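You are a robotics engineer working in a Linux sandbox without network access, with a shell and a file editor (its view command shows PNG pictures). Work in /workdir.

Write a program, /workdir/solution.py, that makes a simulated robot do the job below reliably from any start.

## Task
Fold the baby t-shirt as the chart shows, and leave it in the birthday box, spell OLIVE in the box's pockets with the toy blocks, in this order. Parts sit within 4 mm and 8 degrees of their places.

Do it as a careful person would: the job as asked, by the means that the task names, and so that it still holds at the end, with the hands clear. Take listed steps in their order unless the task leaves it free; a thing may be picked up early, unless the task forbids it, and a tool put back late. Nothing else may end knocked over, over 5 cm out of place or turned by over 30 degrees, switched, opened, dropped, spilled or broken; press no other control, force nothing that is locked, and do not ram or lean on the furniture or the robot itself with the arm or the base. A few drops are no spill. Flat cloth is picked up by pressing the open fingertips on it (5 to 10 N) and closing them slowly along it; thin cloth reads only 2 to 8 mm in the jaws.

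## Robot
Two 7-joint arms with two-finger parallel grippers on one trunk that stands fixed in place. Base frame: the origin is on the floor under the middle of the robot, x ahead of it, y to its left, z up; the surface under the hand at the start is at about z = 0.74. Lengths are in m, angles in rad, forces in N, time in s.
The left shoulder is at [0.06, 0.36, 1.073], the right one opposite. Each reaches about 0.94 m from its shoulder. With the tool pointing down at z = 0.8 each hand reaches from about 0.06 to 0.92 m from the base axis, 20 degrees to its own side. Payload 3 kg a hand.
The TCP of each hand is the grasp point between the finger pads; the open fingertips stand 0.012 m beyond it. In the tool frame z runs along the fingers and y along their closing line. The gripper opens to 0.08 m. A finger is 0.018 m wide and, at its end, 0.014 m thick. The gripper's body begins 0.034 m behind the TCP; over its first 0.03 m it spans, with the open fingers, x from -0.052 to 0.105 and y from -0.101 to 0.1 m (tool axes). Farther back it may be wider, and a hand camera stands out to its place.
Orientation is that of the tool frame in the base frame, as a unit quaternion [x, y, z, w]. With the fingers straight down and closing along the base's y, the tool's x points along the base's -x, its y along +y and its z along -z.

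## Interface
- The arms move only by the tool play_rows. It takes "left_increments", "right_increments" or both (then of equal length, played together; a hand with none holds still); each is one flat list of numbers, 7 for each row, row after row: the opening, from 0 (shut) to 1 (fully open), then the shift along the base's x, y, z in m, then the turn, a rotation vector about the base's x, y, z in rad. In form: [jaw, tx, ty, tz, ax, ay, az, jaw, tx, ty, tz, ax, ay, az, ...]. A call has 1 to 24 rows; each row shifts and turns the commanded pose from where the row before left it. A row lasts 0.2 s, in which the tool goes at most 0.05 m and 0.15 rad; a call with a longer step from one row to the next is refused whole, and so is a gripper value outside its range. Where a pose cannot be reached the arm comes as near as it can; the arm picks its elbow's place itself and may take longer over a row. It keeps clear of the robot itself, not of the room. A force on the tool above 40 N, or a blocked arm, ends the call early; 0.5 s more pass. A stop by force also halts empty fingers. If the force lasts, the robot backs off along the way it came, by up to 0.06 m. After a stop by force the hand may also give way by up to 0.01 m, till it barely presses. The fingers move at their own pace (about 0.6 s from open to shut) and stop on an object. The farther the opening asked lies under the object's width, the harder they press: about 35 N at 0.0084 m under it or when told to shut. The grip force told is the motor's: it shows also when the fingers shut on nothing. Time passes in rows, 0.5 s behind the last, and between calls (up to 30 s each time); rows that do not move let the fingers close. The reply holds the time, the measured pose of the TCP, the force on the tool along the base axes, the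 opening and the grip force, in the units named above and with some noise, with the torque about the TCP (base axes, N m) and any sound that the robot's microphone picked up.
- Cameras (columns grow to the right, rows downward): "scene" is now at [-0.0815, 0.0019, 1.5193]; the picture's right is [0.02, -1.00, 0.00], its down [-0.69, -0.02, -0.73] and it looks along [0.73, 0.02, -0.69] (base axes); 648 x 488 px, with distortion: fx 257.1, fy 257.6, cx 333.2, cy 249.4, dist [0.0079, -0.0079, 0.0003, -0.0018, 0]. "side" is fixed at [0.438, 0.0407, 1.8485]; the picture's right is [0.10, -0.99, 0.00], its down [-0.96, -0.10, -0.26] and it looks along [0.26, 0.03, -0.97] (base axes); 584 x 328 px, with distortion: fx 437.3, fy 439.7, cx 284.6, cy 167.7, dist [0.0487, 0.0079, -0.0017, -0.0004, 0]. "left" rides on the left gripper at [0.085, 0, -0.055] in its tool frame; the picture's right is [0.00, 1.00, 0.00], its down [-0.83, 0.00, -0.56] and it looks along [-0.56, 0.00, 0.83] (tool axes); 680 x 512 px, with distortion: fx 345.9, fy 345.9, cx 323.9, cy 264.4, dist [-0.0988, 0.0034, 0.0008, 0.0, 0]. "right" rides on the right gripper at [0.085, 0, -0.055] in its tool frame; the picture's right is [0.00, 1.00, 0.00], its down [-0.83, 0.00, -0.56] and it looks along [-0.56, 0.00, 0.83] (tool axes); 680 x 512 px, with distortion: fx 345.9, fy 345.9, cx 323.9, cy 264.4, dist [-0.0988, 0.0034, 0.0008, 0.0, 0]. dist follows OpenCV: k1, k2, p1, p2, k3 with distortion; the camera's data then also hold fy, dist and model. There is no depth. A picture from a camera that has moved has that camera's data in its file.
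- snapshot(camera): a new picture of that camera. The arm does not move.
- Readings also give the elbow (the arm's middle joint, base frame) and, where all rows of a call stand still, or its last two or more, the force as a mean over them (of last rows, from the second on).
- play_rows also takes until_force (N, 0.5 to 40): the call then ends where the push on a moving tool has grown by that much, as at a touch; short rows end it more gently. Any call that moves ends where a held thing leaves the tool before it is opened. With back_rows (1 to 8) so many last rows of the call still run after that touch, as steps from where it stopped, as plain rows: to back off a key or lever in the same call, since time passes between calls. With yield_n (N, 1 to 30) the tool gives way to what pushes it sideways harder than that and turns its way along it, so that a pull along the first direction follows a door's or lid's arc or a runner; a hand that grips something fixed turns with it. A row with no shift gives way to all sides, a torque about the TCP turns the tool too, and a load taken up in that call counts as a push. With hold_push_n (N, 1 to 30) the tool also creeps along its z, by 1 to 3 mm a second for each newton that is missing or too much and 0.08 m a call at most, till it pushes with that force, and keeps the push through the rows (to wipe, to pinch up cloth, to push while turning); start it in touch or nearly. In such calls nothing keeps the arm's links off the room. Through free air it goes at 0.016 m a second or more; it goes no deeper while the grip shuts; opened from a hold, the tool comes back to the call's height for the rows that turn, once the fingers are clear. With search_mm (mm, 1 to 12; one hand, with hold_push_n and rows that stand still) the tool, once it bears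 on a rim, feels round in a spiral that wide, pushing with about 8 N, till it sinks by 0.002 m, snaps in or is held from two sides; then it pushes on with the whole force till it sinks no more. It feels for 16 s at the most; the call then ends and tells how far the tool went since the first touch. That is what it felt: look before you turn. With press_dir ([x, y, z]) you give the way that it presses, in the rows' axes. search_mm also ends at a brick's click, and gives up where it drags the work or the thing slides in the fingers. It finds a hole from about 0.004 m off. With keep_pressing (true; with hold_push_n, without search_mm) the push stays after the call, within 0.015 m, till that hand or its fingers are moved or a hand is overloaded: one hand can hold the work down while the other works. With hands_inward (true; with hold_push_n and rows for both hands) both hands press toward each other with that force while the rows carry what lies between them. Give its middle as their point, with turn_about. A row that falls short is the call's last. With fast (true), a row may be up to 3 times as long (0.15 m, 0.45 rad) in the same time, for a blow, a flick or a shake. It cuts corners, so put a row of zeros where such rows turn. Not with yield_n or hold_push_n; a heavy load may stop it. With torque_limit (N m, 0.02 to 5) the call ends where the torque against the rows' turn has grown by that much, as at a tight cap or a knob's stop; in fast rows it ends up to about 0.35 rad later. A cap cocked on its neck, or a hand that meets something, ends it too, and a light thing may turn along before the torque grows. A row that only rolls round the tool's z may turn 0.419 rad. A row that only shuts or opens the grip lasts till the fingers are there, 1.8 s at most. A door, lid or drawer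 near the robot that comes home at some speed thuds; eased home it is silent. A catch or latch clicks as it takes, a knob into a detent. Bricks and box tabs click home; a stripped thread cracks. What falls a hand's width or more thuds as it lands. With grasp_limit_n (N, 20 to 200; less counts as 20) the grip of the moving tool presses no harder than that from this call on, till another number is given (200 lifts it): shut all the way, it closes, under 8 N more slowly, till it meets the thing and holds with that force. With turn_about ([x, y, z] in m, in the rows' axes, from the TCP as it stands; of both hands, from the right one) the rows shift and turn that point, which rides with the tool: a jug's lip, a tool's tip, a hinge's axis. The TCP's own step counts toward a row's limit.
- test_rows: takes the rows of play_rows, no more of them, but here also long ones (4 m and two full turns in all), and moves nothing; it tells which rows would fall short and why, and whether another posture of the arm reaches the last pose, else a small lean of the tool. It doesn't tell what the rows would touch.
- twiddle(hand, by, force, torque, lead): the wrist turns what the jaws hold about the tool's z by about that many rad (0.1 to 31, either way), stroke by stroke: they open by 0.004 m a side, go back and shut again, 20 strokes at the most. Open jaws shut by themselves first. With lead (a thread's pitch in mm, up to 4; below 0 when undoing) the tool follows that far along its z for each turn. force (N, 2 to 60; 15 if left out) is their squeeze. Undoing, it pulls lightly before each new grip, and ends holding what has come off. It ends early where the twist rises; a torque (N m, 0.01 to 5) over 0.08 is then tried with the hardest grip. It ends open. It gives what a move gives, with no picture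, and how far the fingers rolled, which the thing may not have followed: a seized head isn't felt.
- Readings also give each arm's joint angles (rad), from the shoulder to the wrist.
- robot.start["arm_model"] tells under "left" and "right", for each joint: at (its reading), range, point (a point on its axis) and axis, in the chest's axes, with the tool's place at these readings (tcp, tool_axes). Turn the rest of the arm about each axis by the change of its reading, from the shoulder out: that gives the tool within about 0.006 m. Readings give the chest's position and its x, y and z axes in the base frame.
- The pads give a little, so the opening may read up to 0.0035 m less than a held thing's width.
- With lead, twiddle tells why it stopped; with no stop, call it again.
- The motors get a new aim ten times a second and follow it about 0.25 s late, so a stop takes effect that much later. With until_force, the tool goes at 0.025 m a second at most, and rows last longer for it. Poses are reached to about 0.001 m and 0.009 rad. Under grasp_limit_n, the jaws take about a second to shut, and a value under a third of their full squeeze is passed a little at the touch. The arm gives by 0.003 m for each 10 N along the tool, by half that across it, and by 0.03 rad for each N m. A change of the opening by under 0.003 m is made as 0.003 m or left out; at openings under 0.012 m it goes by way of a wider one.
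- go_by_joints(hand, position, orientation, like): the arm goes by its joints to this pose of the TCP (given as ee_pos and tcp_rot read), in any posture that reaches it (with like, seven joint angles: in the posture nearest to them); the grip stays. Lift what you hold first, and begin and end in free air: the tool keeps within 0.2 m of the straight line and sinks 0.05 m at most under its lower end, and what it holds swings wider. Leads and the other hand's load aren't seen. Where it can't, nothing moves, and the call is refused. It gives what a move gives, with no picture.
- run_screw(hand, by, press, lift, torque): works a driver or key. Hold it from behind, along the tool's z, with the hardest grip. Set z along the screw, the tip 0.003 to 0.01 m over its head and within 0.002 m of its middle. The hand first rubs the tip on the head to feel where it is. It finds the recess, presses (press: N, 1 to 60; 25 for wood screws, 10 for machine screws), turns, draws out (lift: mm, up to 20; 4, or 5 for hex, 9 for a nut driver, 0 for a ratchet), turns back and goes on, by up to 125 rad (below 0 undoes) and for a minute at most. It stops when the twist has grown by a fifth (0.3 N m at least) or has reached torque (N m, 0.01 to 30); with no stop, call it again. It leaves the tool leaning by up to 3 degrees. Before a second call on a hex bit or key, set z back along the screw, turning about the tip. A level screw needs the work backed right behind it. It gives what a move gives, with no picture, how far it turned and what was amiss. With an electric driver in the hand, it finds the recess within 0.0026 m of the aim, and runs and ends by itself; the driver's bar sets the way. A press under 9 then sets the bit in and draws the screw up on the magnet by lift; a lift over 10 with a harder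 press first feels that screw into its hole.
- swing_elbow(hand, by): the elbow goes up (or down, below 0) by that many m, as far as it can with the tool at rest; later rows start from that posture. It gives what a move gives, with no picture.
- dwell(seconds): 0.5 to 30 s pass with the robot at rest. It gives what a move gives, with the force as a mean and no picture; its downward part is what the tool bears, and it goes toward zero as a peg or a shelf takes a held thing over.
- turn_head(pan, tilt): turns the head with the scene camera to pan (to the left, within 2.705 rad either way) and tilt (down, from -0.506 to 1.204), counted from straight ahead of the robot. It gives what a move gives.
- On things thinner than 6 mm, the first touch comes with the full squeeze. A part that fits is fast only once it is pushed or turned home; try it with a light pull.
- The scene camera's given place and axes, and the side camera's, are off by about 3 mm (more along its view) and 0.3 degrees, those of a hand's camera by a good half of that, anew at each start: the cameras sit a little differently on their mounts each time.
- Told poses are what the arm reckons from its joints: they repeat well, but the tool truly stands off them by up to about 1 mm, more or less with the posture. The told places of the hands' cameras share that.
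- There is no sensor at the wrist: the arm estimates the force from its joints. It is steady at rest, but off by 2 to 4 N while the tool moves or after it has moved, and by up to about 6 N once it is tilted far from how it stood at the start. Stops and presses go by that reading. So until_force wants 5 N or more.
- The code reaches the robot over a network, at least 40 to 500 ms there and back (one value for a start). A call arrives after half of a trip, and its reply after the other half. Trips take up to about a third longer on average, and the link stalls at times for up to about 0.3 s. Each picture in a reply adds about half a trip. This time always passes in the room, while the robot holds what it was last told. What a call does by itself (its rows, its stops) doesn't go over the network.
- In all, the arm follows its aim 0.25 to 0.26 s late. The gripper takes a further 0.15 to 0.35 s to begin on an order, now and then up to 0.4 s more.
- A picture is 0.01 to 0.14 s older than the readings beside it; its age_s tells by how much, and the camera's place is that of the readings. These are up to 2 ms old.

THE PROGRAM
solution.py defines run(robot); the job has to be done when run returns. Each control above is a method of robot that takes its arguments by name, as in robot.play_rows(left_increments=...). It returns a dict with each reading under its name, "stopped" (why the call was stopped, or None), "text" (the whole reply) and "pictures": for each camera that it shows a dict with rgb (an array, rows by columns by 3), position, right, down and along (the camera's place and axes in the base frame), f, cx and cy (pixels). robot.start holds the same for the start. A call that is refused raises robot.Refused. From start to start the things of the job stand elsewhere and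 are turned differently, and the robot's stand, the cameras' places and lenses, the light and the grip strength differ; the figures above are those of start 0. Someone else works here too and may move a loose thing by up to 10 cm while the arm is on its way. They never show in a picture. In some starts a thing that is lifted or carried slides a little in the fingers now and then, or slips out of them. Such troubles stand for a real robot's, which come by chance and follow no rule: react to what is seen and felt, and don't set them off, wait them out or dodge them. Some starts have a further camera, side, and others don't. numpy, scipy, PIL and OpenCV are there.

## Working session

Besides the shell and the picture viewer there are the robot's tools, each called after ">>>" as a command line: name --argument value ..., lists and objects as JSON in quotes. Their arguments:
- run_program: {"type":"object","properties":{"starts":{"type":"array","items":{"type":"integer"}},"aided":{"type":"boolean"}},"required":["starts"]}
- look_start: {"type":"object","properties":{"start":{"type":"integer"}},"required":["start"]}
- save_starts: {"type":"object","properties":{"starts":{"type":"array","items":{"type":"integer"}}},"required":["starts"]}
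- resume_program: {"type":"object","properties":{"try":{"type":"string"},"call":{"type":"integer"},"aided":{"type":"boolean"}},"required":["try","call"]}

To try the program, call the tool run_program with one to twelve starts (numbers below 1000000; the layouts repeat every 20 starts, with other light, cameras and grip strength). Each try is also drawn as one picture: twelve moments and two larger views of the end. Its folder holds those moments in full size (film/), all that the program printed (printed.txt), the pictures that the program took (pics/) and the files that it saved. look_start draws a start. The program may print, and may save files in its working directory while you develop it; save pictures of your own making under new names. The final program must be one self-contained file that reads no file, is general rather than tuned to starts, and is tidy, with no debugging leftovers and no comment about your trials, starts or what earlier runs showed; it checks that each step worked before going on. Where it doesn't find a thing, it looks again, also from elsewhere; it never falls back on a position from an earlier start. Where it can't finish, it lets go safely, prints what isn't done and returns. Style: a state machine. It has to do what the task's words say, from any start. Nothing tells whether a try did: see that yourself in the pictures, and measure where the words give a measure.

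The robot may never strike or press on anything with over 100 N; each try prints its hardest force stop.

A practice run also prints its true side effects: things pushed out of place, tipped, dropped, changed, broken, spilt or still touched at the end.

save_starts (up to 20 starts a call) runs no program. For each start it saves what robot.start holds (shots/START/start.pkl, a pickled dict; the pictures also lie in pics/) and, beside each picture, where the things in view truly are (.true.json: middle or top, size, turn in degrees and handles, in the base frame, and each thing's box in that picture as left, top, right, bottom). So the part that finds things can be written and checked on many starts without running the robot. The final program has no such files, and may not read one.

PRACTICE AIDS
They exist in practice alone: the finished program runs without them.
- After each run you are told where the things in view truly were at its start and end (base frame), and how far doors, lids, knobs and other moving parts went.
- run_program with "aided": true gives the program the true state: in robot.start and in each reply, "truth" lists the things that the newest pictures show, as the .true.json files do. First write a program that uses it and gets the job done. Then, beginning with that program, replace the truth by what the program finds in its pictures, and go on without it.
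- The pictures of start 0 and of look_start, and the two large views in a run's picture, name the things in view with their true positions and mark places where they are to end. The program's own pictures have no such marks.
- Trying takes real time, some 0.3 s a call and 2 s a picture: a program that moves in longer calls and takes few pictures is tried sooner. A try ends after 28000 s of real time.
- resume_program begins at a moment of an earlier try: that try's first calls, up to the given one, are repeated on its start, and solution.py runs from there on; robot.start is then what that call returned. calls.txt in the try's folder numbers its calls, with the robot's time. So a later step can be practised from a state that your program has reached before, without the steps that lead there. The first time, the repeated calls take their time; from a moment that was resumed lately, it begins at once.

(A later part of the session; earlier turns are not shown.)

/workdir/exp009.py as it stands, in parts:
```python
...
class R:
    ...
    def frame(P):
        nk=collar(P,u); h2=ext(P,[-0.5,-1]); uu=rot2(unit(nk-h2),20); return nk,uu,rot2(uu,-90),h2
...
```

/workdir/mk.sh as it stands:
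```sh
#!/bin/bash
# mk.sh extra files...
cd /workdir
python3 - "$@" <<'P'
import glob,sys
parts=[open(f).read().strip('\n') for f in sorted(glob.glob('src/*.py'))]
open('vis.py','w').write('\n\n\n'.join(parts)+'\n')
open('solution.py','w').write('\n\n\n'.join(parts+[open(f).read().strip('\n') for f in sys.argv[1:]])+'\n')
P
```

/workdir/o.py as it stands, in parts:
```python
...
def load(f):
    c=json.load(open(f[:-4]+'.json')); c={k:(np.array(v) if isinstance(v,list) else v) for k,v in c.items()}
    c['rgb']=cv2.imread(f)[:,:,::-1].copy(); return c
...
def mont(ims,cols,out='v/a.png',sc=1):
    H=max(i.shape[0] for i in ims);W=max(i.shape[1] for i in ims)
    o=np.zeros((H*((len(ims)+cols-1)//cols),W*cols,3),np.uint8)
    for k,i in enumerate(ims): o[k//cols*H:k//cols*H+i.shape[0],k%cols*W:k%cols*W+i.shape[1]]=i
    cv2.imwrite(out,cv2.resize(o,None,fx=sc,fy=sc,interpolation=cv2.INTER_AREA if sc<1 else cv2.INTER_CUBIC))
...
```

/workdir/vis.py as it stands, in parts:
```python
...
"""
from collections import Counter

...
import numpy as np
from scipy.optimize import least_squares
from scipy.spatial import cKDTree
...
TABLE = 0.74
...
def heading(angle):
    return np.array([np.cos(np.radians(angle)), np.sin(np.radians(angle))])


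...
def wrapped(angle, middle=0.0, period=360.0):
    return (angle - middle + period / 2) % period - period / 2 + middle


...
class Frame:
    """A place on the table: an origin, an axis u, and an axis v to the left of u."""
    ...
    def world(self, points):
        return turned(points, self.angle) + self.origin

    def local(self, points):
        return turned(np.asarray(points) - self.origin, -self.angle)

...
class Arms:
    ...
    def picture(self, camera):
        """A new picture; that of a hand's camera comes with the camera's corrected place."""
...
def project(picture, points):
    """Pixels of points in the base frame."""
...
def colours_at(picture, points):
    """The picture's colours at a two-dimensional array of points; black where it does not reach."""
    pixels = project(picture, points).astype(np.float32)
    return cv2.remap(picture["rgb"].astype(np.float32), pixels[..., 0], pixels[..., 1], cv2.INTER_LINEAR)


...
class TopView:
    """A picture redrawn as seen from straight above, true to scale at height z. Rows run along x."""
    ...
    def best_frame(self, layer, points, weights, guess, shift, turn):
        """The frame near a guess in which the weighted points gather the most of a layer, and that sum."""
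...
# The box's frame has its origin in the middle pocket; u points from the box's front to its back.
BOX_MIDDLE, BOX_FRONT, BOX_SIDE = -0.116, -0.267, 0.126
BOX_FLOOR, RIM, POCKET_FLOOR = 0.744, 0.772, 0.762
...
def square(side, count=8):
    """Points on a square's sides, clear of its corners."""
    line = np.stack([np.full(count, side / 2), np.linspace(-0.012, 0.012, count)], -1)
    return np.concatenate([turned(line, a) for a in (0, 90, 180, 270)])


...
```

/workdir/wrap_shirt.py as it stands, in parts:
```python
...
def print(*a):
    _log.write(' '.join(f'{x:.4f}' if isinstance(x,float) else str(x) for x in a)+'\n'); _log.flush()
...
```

View /workdir/v/a.png

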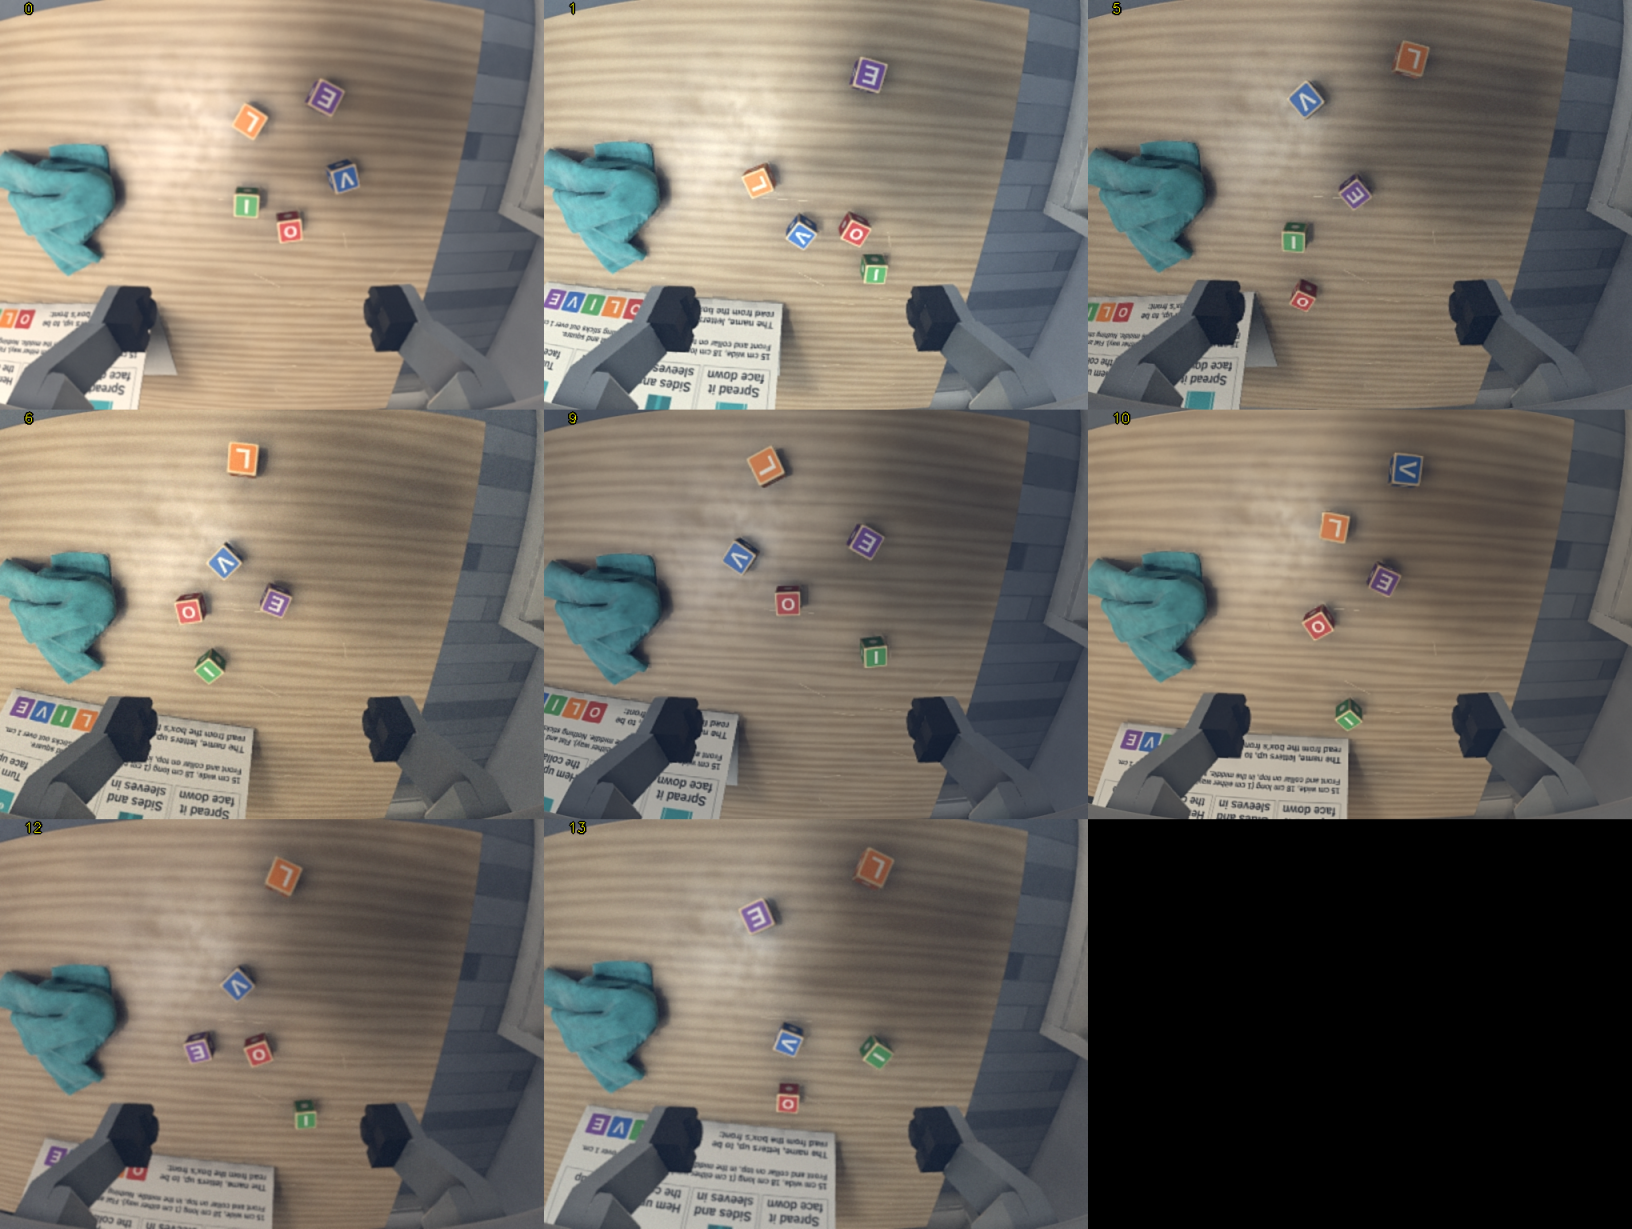

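```bash
cd /workdir && ./mk.sh && cat > tb1.py <<'P'
import pickle,o,cv2,numpy as np
from vis import *
C=('red','orange','green','blue','purple')
acc={c:[] for c in C}; cols={c:[] for c in C}
g=np.arange(0.02,-0.02,-0.0002); U,V=np.meshgrid(g,g,indexing='ij')
for s in (0,1,5,6,9,10,12,13):
    d=pickle.load(open(f'runs/010_start{s}/shots.pkl','rb'))
    for e in d:
        if e['tag'] not in ('blocks',) and not (s in (6,9,12) and e['tag'] in('blocks3',)): continue
        for t in e['truth']:
            if 'block' not in t['name']: continue
            c=t['name'].split()[0]
            f=Frame(t['centre'][:2],t['yaw']+90)
            view=TopView(e['pic'],0.772,f.origin,0.03,0.0005,0.5)
            if not view.seen.all(): continue
            lay=np.log(view.image.min(-1)+10)
            pts=np.concatenate([square(0.0305),square(0.025)]); w=np.repeat([1,-1],32)/32
            f2,sc=view.best_frame(lay,pts,w,f,0.003,3)
            P=f2.world(np.stack([U,V],-1))
            im=colours_at(e['pic'],np.dstack([P,np.full(U.shape,0.772)]))
            if sc>0.1: acc[c].append(im/im[60:140,60:140].mean()*140)
            ring=view.image.reshape(-1,3)[np.abs(np.abs(f2.local(view.places.reshape(-1,2))).max(1)-0.0115)<0.0008]
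            m=np.median(ring,0); h=cv2.cvtColor((m/255).astype(np.float32)[None,None],cv2.COLOR_RGB2HSV)[0,0]
            cols[c].append(h)
            #print(s,e['tag'],c,np.round((f2.origin-f.origin)*1000,1),round(f2.angle-f.angle,1),round(sc,2))
ims=[]
for c in C:
    im=np.clip(np.mean(acc[c],0),0,255).astype(np.uint8)[:,:,::-1].copy()
    im=cv2.resize(im,None,fx=1.6,fy=1.6)
    for k in range(-3,4):
        for j in range(-3,4): cv2.circle(im,(160+40*k,160+40*j),1,(0,0,0),-1)
    ims.append(im); h=np.array(cols[c]); print(c,len(acc[c]),h.min(0).round(2),np.median(h,0).round(2),h.max(0).round(2))
o.mont(ims,5)
P
python3 tb1.py
```

```text
red 11 [0.81 0.49 0.59] [2.75 0.52 0.72] [358.37   0.54   0.89]
orange 11 [16.83  0.49  0.51] [22.17  0.6   0.76] [28.29  0.66  0.99]
green 7 [109.33   0.31   0.5 ] [117.65   0.35   0.59] [130.     0.39   0.76]
blue 11 [214.99   0.44   0.39] [217.58   0.5    0.63] [219.79   0.6    0.83]
purple 10 [264.01   0.28   0.39] [279.05   0.35   0.55] [287.25   0.45   0.63]
```

View /workdir/v/a.png

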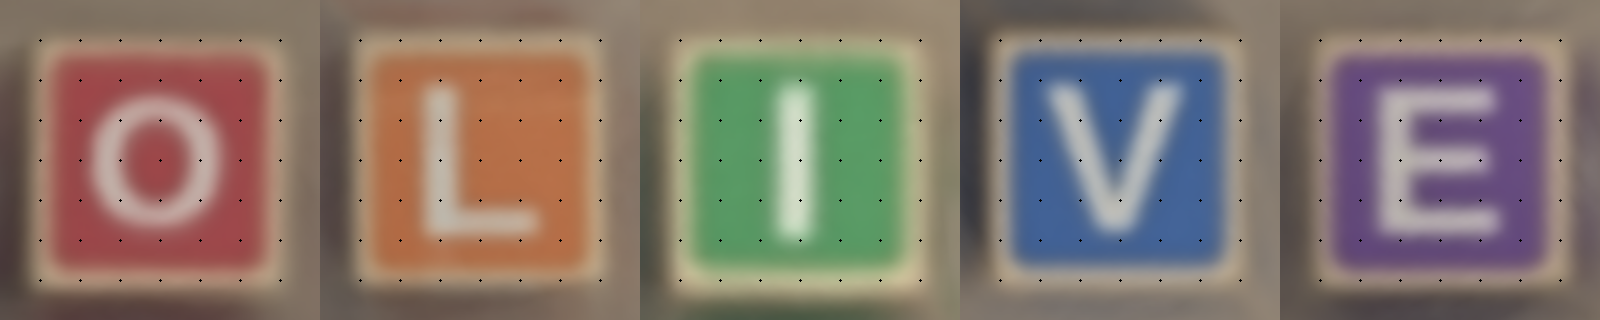

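```bash
cd /workdir && cat > src/c_block_vision.py <<'P'
P
rm src/c_block_vision.py
cat > src/cc_block_vision.py <<'P'
# ---------------------------------------------------------------- seeing the blocks

NAME = "OLIVE"
HUES = {"O": 0, "L": 23, "I": 118, "V": 217, "E": 277}
BLOCK = 0.032
ON_TABLE, IN_POCKET = TABLE + BLOCK, POCKET_FLOOR + BLOCK
UP = np.array([0.0, 0.0, 1.0])

Block = namedtuple("Block", "frame top letter_up likeness")


def grid(count):
    """A square of points a millimetre apart."""
    line = (np.arange(count) - (count - 1) / 2) * 0.001
    return np.stack(np.meshgrid(line, line, indexing="ij"), -1)


def face_pattern(mark):
    """The white on a block's face: its border, and a letter that stands along u or the dot of the other faces."""
    u, v = np.moveaxis(grid(128), -1, 0) * 250
    tall = np.abs(u) < 9.5
    marks = {"O": (np.hypot(u, v) < 8.2) & (np.hypot(u / 5.2, v / 4.2) > 1),
             "L": tall & (np.abs(v) < 7.2) & ((v > 2.8) | (u < -6.2)),
             "I": tall & (np.abs(v) < 2.3),
             "V": tall & (np.abs(np.abs(v) - 0.36 * (u + 9.4)) < 2.1),
             "E": tall & (np.abs(v) < 7.4) & ((v > 3.1) | (np.abs(u) > 6.1) | (np.abs(u) < 1.5)),
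             ".": np.hypot(u, v) < 4.5}
    white = marks[mark] + 0.7 * (np.maximum(np.abs(u), np.abs(v)) > 13.6)
    return cv2.resize(cv2.GaussianBlur(white.astype(np.float32), (0, 0), 2.5), (32, 32), interpolation=cv2.INTER_AREA)


PATTERNS = {mark: face_pattern(mark) for mark in NAME + "."}


def match_face(picture, middle, u, v, letter, slack):
    """Searches the plane through middle along u and v for the letter or a dot.

    Gives the likeness, the mark, its quarter turns from u and its offset.
    """
    white = colours_at(picture, middle + grid(32 + 2 * slack) @ np.array([u, v])).min(-1)
    matches = []
    for mark, quarters in [(letter, k) for k in range(4)] + [(".", 0)]:
        scores = cv2.matchTemplate(white, np.rot90(PATTERNS[mark], quarters).copy(), cv2.TM_CCOEFF_NORMED)
        cell = np.unravel_index(np.argmax(scores), scores.shape)
        matches.append((scores[cell], mark, quarters, (np.array(cell) - slack) * 0.001))
    return max(matches, key=lambda match: match[0])


def match_top(picture, frame, top, letter, slack):
    likeness, mark, quarters, offset = match_face(picture, [*frame.origin, top], [*frame.u, 0], [*frame.v, 0], letter, slack)
    return Block(Frame(frame.world(offset), wrapped(frame.angle + 90 * quarters)), top, mark == letter, likeness)


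def refine_block(picture, block, letter):
    pattern = PATTERNS[letter if block.letter_up else "."].ravel()

    def frame_of(x):
        return Frame(block.frame.origin + 0.001 * x[:2], block.frame.angle + 3 * x[2])

    def unlikeness(x):
        points = np.dstack([frame_of(x).world(grid(32)), np.full((32, 32), block.top)])
        return -np.corrcoef(colours_at(picture, points).min(-1).ravel() + 1e-6 * pattern, pattern)[0, 1]

    best = minimize(unlikeness, np.zeros(3), method="Nelder-Mead",
                    options={"initial_simplex": np.eye(4, 3), "xatol": 0.05, "fatol": 1e-3})
    block = match_top(picture, frame_of(best.x), block.top, letter, 0)
    if letter in "OI":
        block.frame.angle = wrapped(block.frame.angle, 0, 180)
    return block


def hue_and_saturation(colours):
    hsv = cv2.cvtColor((colours / 255).astype(np.float32), cv2.COLOR_RGB2HSV)
    return hsv[..., 0], hsv[..., 1] * np.minimum(1, hsv[..., 2] / 0.25)


def colour_peaks(view, letter, count=4):
    """The places that stand out the most in a letter's colour."""
    hue, saturation = hue_and_saturation(view.image)
    layer = (saturation * np.exp(-(wrapped(hue - HUES[letter]) / 22) ** 2)).astype(np.float32)
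    layer = cv2.GaussianBlur(layer, (0, 0), 0.009 / view.pixel) - cv2.GaussianBlur(layer, (0, 0), 0.025 / view.pixel)
    peaks = (layer == cv2.dilate(layer, np.ones((15, 15)))) & (layer > 0.015) & view.seen
    return view.places[peaks][np.argsort(-layer[peaks])[:count]]


def has_colour(picture, block, letter):
    points = block.frame.world(square(0.023))
    colours = colours_at(picture, np.c_[points, np.full(len(points), block.top)][None])
    hue, saturation = hue_and_saturation(np.median(colours, axis=1, keepdims=True))
    return saturation.item() > 0.15 and min(NAME, key=lambda other: abs(wrapped(hue.item() - HUES[other]))) == letter


def over_box(box, place, margin=0.0):
    u, v = box.local(place)
    return BOX_FRONT - margin < u < BOX_BACK + margin and abs(v) < BOX_SIDE + margin


def find_block(picture, letter, near, half, box):
    """The block of a letter, on the table or anywhere in the box; or None."""
    camera = np.asarray(picture["position"])
    found = []
    for peak in colour_peaks(TopView(picture, ON_TABLE, near, half, 0.002), letter):
        matches = []
        for top in (ON_TABLE, *(IN_POCKET + 0.005 * np.arange(-3, 4))):
            place = camera[:2] + (peak - camera[:2]) * (camera[2] - top) / (camera[2] - ON_TABLE)
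            if top == ON_TABLE or over_box(box, place, 0.01):
                matches += [match_top(picture, Frame(place, angle), top, letter, 22) for angle in range(0, 90, 10)]
        matches = [m for m in matches if m.likeness > 0.5 and over_box(box, m.frame.origin, 0.005) == (m.top > ON_TABLE)]
        found += [refine_block(picture, m, letter) for m in sorted(matches, key=lambda m: -m.likeness)[:3]]
    found = [block for block in found if block.likeness > 0.62 and has_colour(picture, block, letter)]
    return max(found, key=lambda block: block.likeness, default=None)


def shows_letter(picture, block, letter, outward):
    """Whether the letter is on the side of a tipped block that faces this way."""
    normal = np.append(heading(outward), 0)
    middle = np.append(block.frame.origin, block.top) + (normal - UP) * BLOCK / 2
    likeness, mark = match_face(picture, middle, UP, np.cross(normal, UP), letter, 4)[:2]
    return mark == letter and likeness > 0.5
P
python3 - <<'P'
import re
p='/workdir/src/a_base.py'; s=open(p).read()
s=s.replace("from collections import Counter","from collections import Counter, namedtuple").replace("import least_squares","import least_squares, minimize")
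s=s.replace("""    return cv2.remap(picture["rgb"].astype(np.float32), pixels[..., 0], pixels[..., 1], cv2.INTER_LINEAR)""",
"""    return cv2.remap(picture["rgb"], pixels[..., 0], pixels[..., 1], cv2.INTER_LINEAR).astype(np.float32)""")
open(p,'w').write(s)
p='/workdir/src/c_box_vision.py'; s=open(p).read()
s=s.replace("BOX_MIDDLE, BOX_FRONT, BOX_SIDE = -0.116, -0.267, 0.126","BOX_MIDDLE, BOX_FRONT, BOX_BACK, BOX_SIDE = -0.116, -0.267, 0.035, 0.126")
open(p,'w').write(s)
P
./mk.sh; cat > tb2.py <<'P'
import pickle,o,cv2,numpy as np,time
from vis import *
C=dict(zip(('red','orange','green','blue','purple'),NAME))
for s in (0,1,5,6,9,10,12,13):
    d=pickle.load(open(f'runs/010_start{s}/shots.pkl','rb')); dy=-0.2*(s==9); box=Frame((0.841,-0.3+dy),0)
    for e in d:
        if e['tag'] not in ('blocks',) and not (s in (6,9,12) and e['tag'] in('blocks3','hover','after','box')): continue
        T={C[t['name'].split()[0]]:t for t in e['truth'] if 'block' in t['name']}
        out=[]; t0=time.time()
        for L in NAME:
            b=find_block(e['pic'],L,(0.76,e['pic']['position'][1]),(0.3,0.35),box); t=T.get(L)
            if b is None: out.append(L+(' miss' if t else ' -')); continue
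            if t is None: out.append(f'{L} FALSE {b.frame.origin.round(3)} {b.likeness:.2f} {b.letter_up}'); continue
            er=(b.frame.origin-t['centre'][:2])*1000
            out.append(f"{L} {er[0]:.1f},{er[1]:.1f} {wrapped(b.frame.angle-t['yaw']-90):.0f}° {b.likeness:.2f}"+('' if b.letter_up else ' dot')+(f' z{b.top:.3f}/{t["foot_top_z"][1]} tilt {t["tilt"]}' if b.top>0.773 or t['tilt'] else ''))
        print(s,e['tag'],' | '.join(out),f'{time.time()-t0:.1f}s')
P
python3 tb2.py
```

```text
0 blocks O -2.2,-0.2 1° 0.91 | L -2.6,-0.2 -0° 0.90 | I -2.0,-0.5 1° 0.84 | V -2.4,0.0 1° 0.90 | E -2.8,-0.3 0° 0.92 0.4s
1 blocks O -2.5,0.7 -0° 0.93 | L -2.3,-0.3 0° 0.91 | I -1.8,0.3 0° 0.89 | V -2.4,-0.1 1° 0.92 | E -2.8,0.2 0° 0.94 0.5s
5 blocks O -4.7,2.6 -0° 0.89 | L -4.3,-0.1 -0° 0.94 | I -4.4,2.1 1° 0.87 | V -3.5,0.5 1° 0.91 | E -4.3,1.3 1° 0.91 0.4s
6 blocks O 0.1,-0.7 -0° 0.91 | L -0.2,-0.8 -0° 0.93 | I 0.3,-0.9 -0° 0.85 | V -0.2,-0.7 1° 0.90 | E -0.1,-0.8 0° 0.87 0.6s
6 box O miss | L miss | I miss | V miss | E miss 0.6s
6 blocks3 O 0.4,0.9 -0° 0.92 | L 0.1,0.3 -0° 0.96 | I 0.4,0.7 0° 0.87 | V 0.2,0.6 1° 0.89 | E 0.5,0.2 -0° 0.85 0.5s
6 hover O 1.0,-0.4 0° 0.91 | L 0.6,-0.2 1° 0.87 | I 1.3,-0.6 -1° 0.79 | V 0.5,-0.1 -1° 0.89 | E 0.9,-0.3 -1° 0.68 0.5s
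6 hover O miss | L 1.1,-2.3 90° 0.78 dot z0.772/0.772 tilt 90 | I miss | V miss | E miss 0.3s
6 after O miss | L -7.4,-4.9 10° 0.76 dot z0.804/0.806 tilt 117 | I miss | V miss | E miss 0.8s
9 blocks O 1.0,-1.0 2° 0.90 | L 0.2,-1.3 0° 0.93 | I 0.2,-0.6 0° 0.90 | V 0.2,-1.2 1° 0.93 | E 0.5,-1.3 1° 0.91 0.4s
9 box O 71.8,-652.6 -1° 0.63 dot z0.809/0.772 tilt 0 | L miss | I 93.1,-521.4 21° 0.62 | V miss | E miss 0.6s
9 blocks3 O 1.1,-1.1 1° 0.91 | L 0.0,-1.3 0° 0.94 | I miss | V 0.1,-1.2 0° 0.93 | E 0.6,-1.5 0° 0.91 0.4s
9 hover O 2.0,-0.8 1° 0.94 | L 0.4,-1.5 1° 0.93 | I miss | V -24.4,19.6 -4° 0.85 dot | E 1.0,-1.0 0° 0.89 0.4s
9 hover O 3.4,1.5 0° 0.91 | L 1.4,1.2 -0° 0.90 | I 4.4,2.3 3° 0.64 | V 1.9,1.1 0° 0.94 | E 3.1,1.1 1° 0.87 0.5s
9 after O miss | L -4.9,4.6 17° 0.72 z0.794/0.805 tilt 27 | I miss | V miss | E miss 0.9s
10 blocks O -2.1,1.9 -0° 0.91 | L -0.8,1.0 0° 0.92 | I -3.7,1.8 -0° 0.86 | V -1.2,1.2 0° 0.92 | E -1.2,1.4 1° 0.90 0.5s
12 blocks O -0.7,1.1 0° 0.88 | L -0.0,0.0 0° 0.91 | I -1.1,0.7 1° 0.83 | V -0.4,0.6 1° 0.89 | E -0.3,1.7 0° 0.85 0.4s
12 box O 10.4,-674.3 -21° 0.66 dot z0.809/0.772 tilt 0 | L miss | I miss | V miss | E miss 0.6s
12 blocks3 O -0.2,1.8 -0° 0.91 | L 1.3,0.5 1° 0.93 | I -1.0,1.3 1° 0.88 | V 0.3,1.2 1° 0.88 | E 0.3,2.8 0° 0.88 0.6s
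12 hover O -1.1,1.4 0° 0.84 | L -0.3,0.5 1° 0.86 | I miss | V -1.1,1.0 0° 0.87 | E -0.8,2.1 0° 0.78 0.4s
12 hover O miss | L 1.6,-3.5 1° 0.90 | I miss | V miss | E miss 0.2s
12 after O 28.2,-612.9 -20° 0.70 dot z0.799/0.772 tilt 0 | L -5.3,-0.6 14° 0.73 z0.794/0.805 tilt 26 | I miss | V miss | E miss 0.7s
13 blocks O -2.0,-0.2 0° 0.87 | L -1.8,0.2 1° 0.94 | I -1.4,0.4 0° 0.87 | V -2.0,-0.1 1° 0.91 | E -1.5,-0.4 1° 0.91 0.6s
```

```bash
cd /workdir && python3 - <<'P'
import pickle,o,cv2,numpy as np
from vis import *
ims=[]
for s,tag,i in ((9,'box',0),(12,'box',0),(12,'after',0),(9,'hover',0),(12,'held',1),(6,'after',0)):
    d=pickle.load(open(f'runs/010_start{s}/shots.pkl','rb')); e=[e for e in d if e['tag']==tag][i]; box=Frame((0.841,-0.3-0.2*(s==9)),0)
    im=e['pic']['rgb'][:,:,::-1].copy()
    for L in NAME:
        b=find_block(e['pic'],L,(0.76,e['pic']['position'][1]),(0.3,0.35),box)
        if b:
            P=np.c_[b.frame.world([[.016,.016],[.016,-.016],[-.016,-.016],[-.016,.016]]),np.full(4,b.top)]
            uv=project(e['pic'],P).astype(np.int32); cv2.polylines(im,[uv],True,(0,255,255),1); cv2.putText(im,L,tuple(uv[0]),0,0.6,(0,255,255),2)
            pts=b.frame.world(square(0.023)); c=colours_at(e['pic'],np.c_[pts,np.full(len(pts),b.top)][None]); print(s,tag,L,round(b.likeness,2),[x.item() for x in hue_and_saturation(np.median(c,axis=1,keepdims=True))])
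    ims.append(im)
o.mont(ims,3,sc=0.8)
P
```

```text
9 box O 0.63 [345.2830505371094, 0.18150684237480164]
9 box I 0.62 [138.98731994628906, 0.3376067280769348]
12 box O 0.66 [350.86956787109375, 0.24020883440971375]
12 after O 0.7 [352.10528564453125, 0.15079361200332642]
12 after L 0.73 [18.65545654296875, 0.6102563142776489]
9 hover O 0.94 [357.3033752441406, 0.5741934180259705]
9 hover L 0.93 [18.580638885498047, 0.5438594818115234]
9 hover V 0.85 [215.40985107421875, 0.4784311354160309]
9 hover E 0.89 [267.5, 0.4669259190559387]
12 held L 0.7 [13.999993324279785, 0.5395682454109192]
6 after L 0.76 [20.88397216796875, 0.6177473068237305]
```

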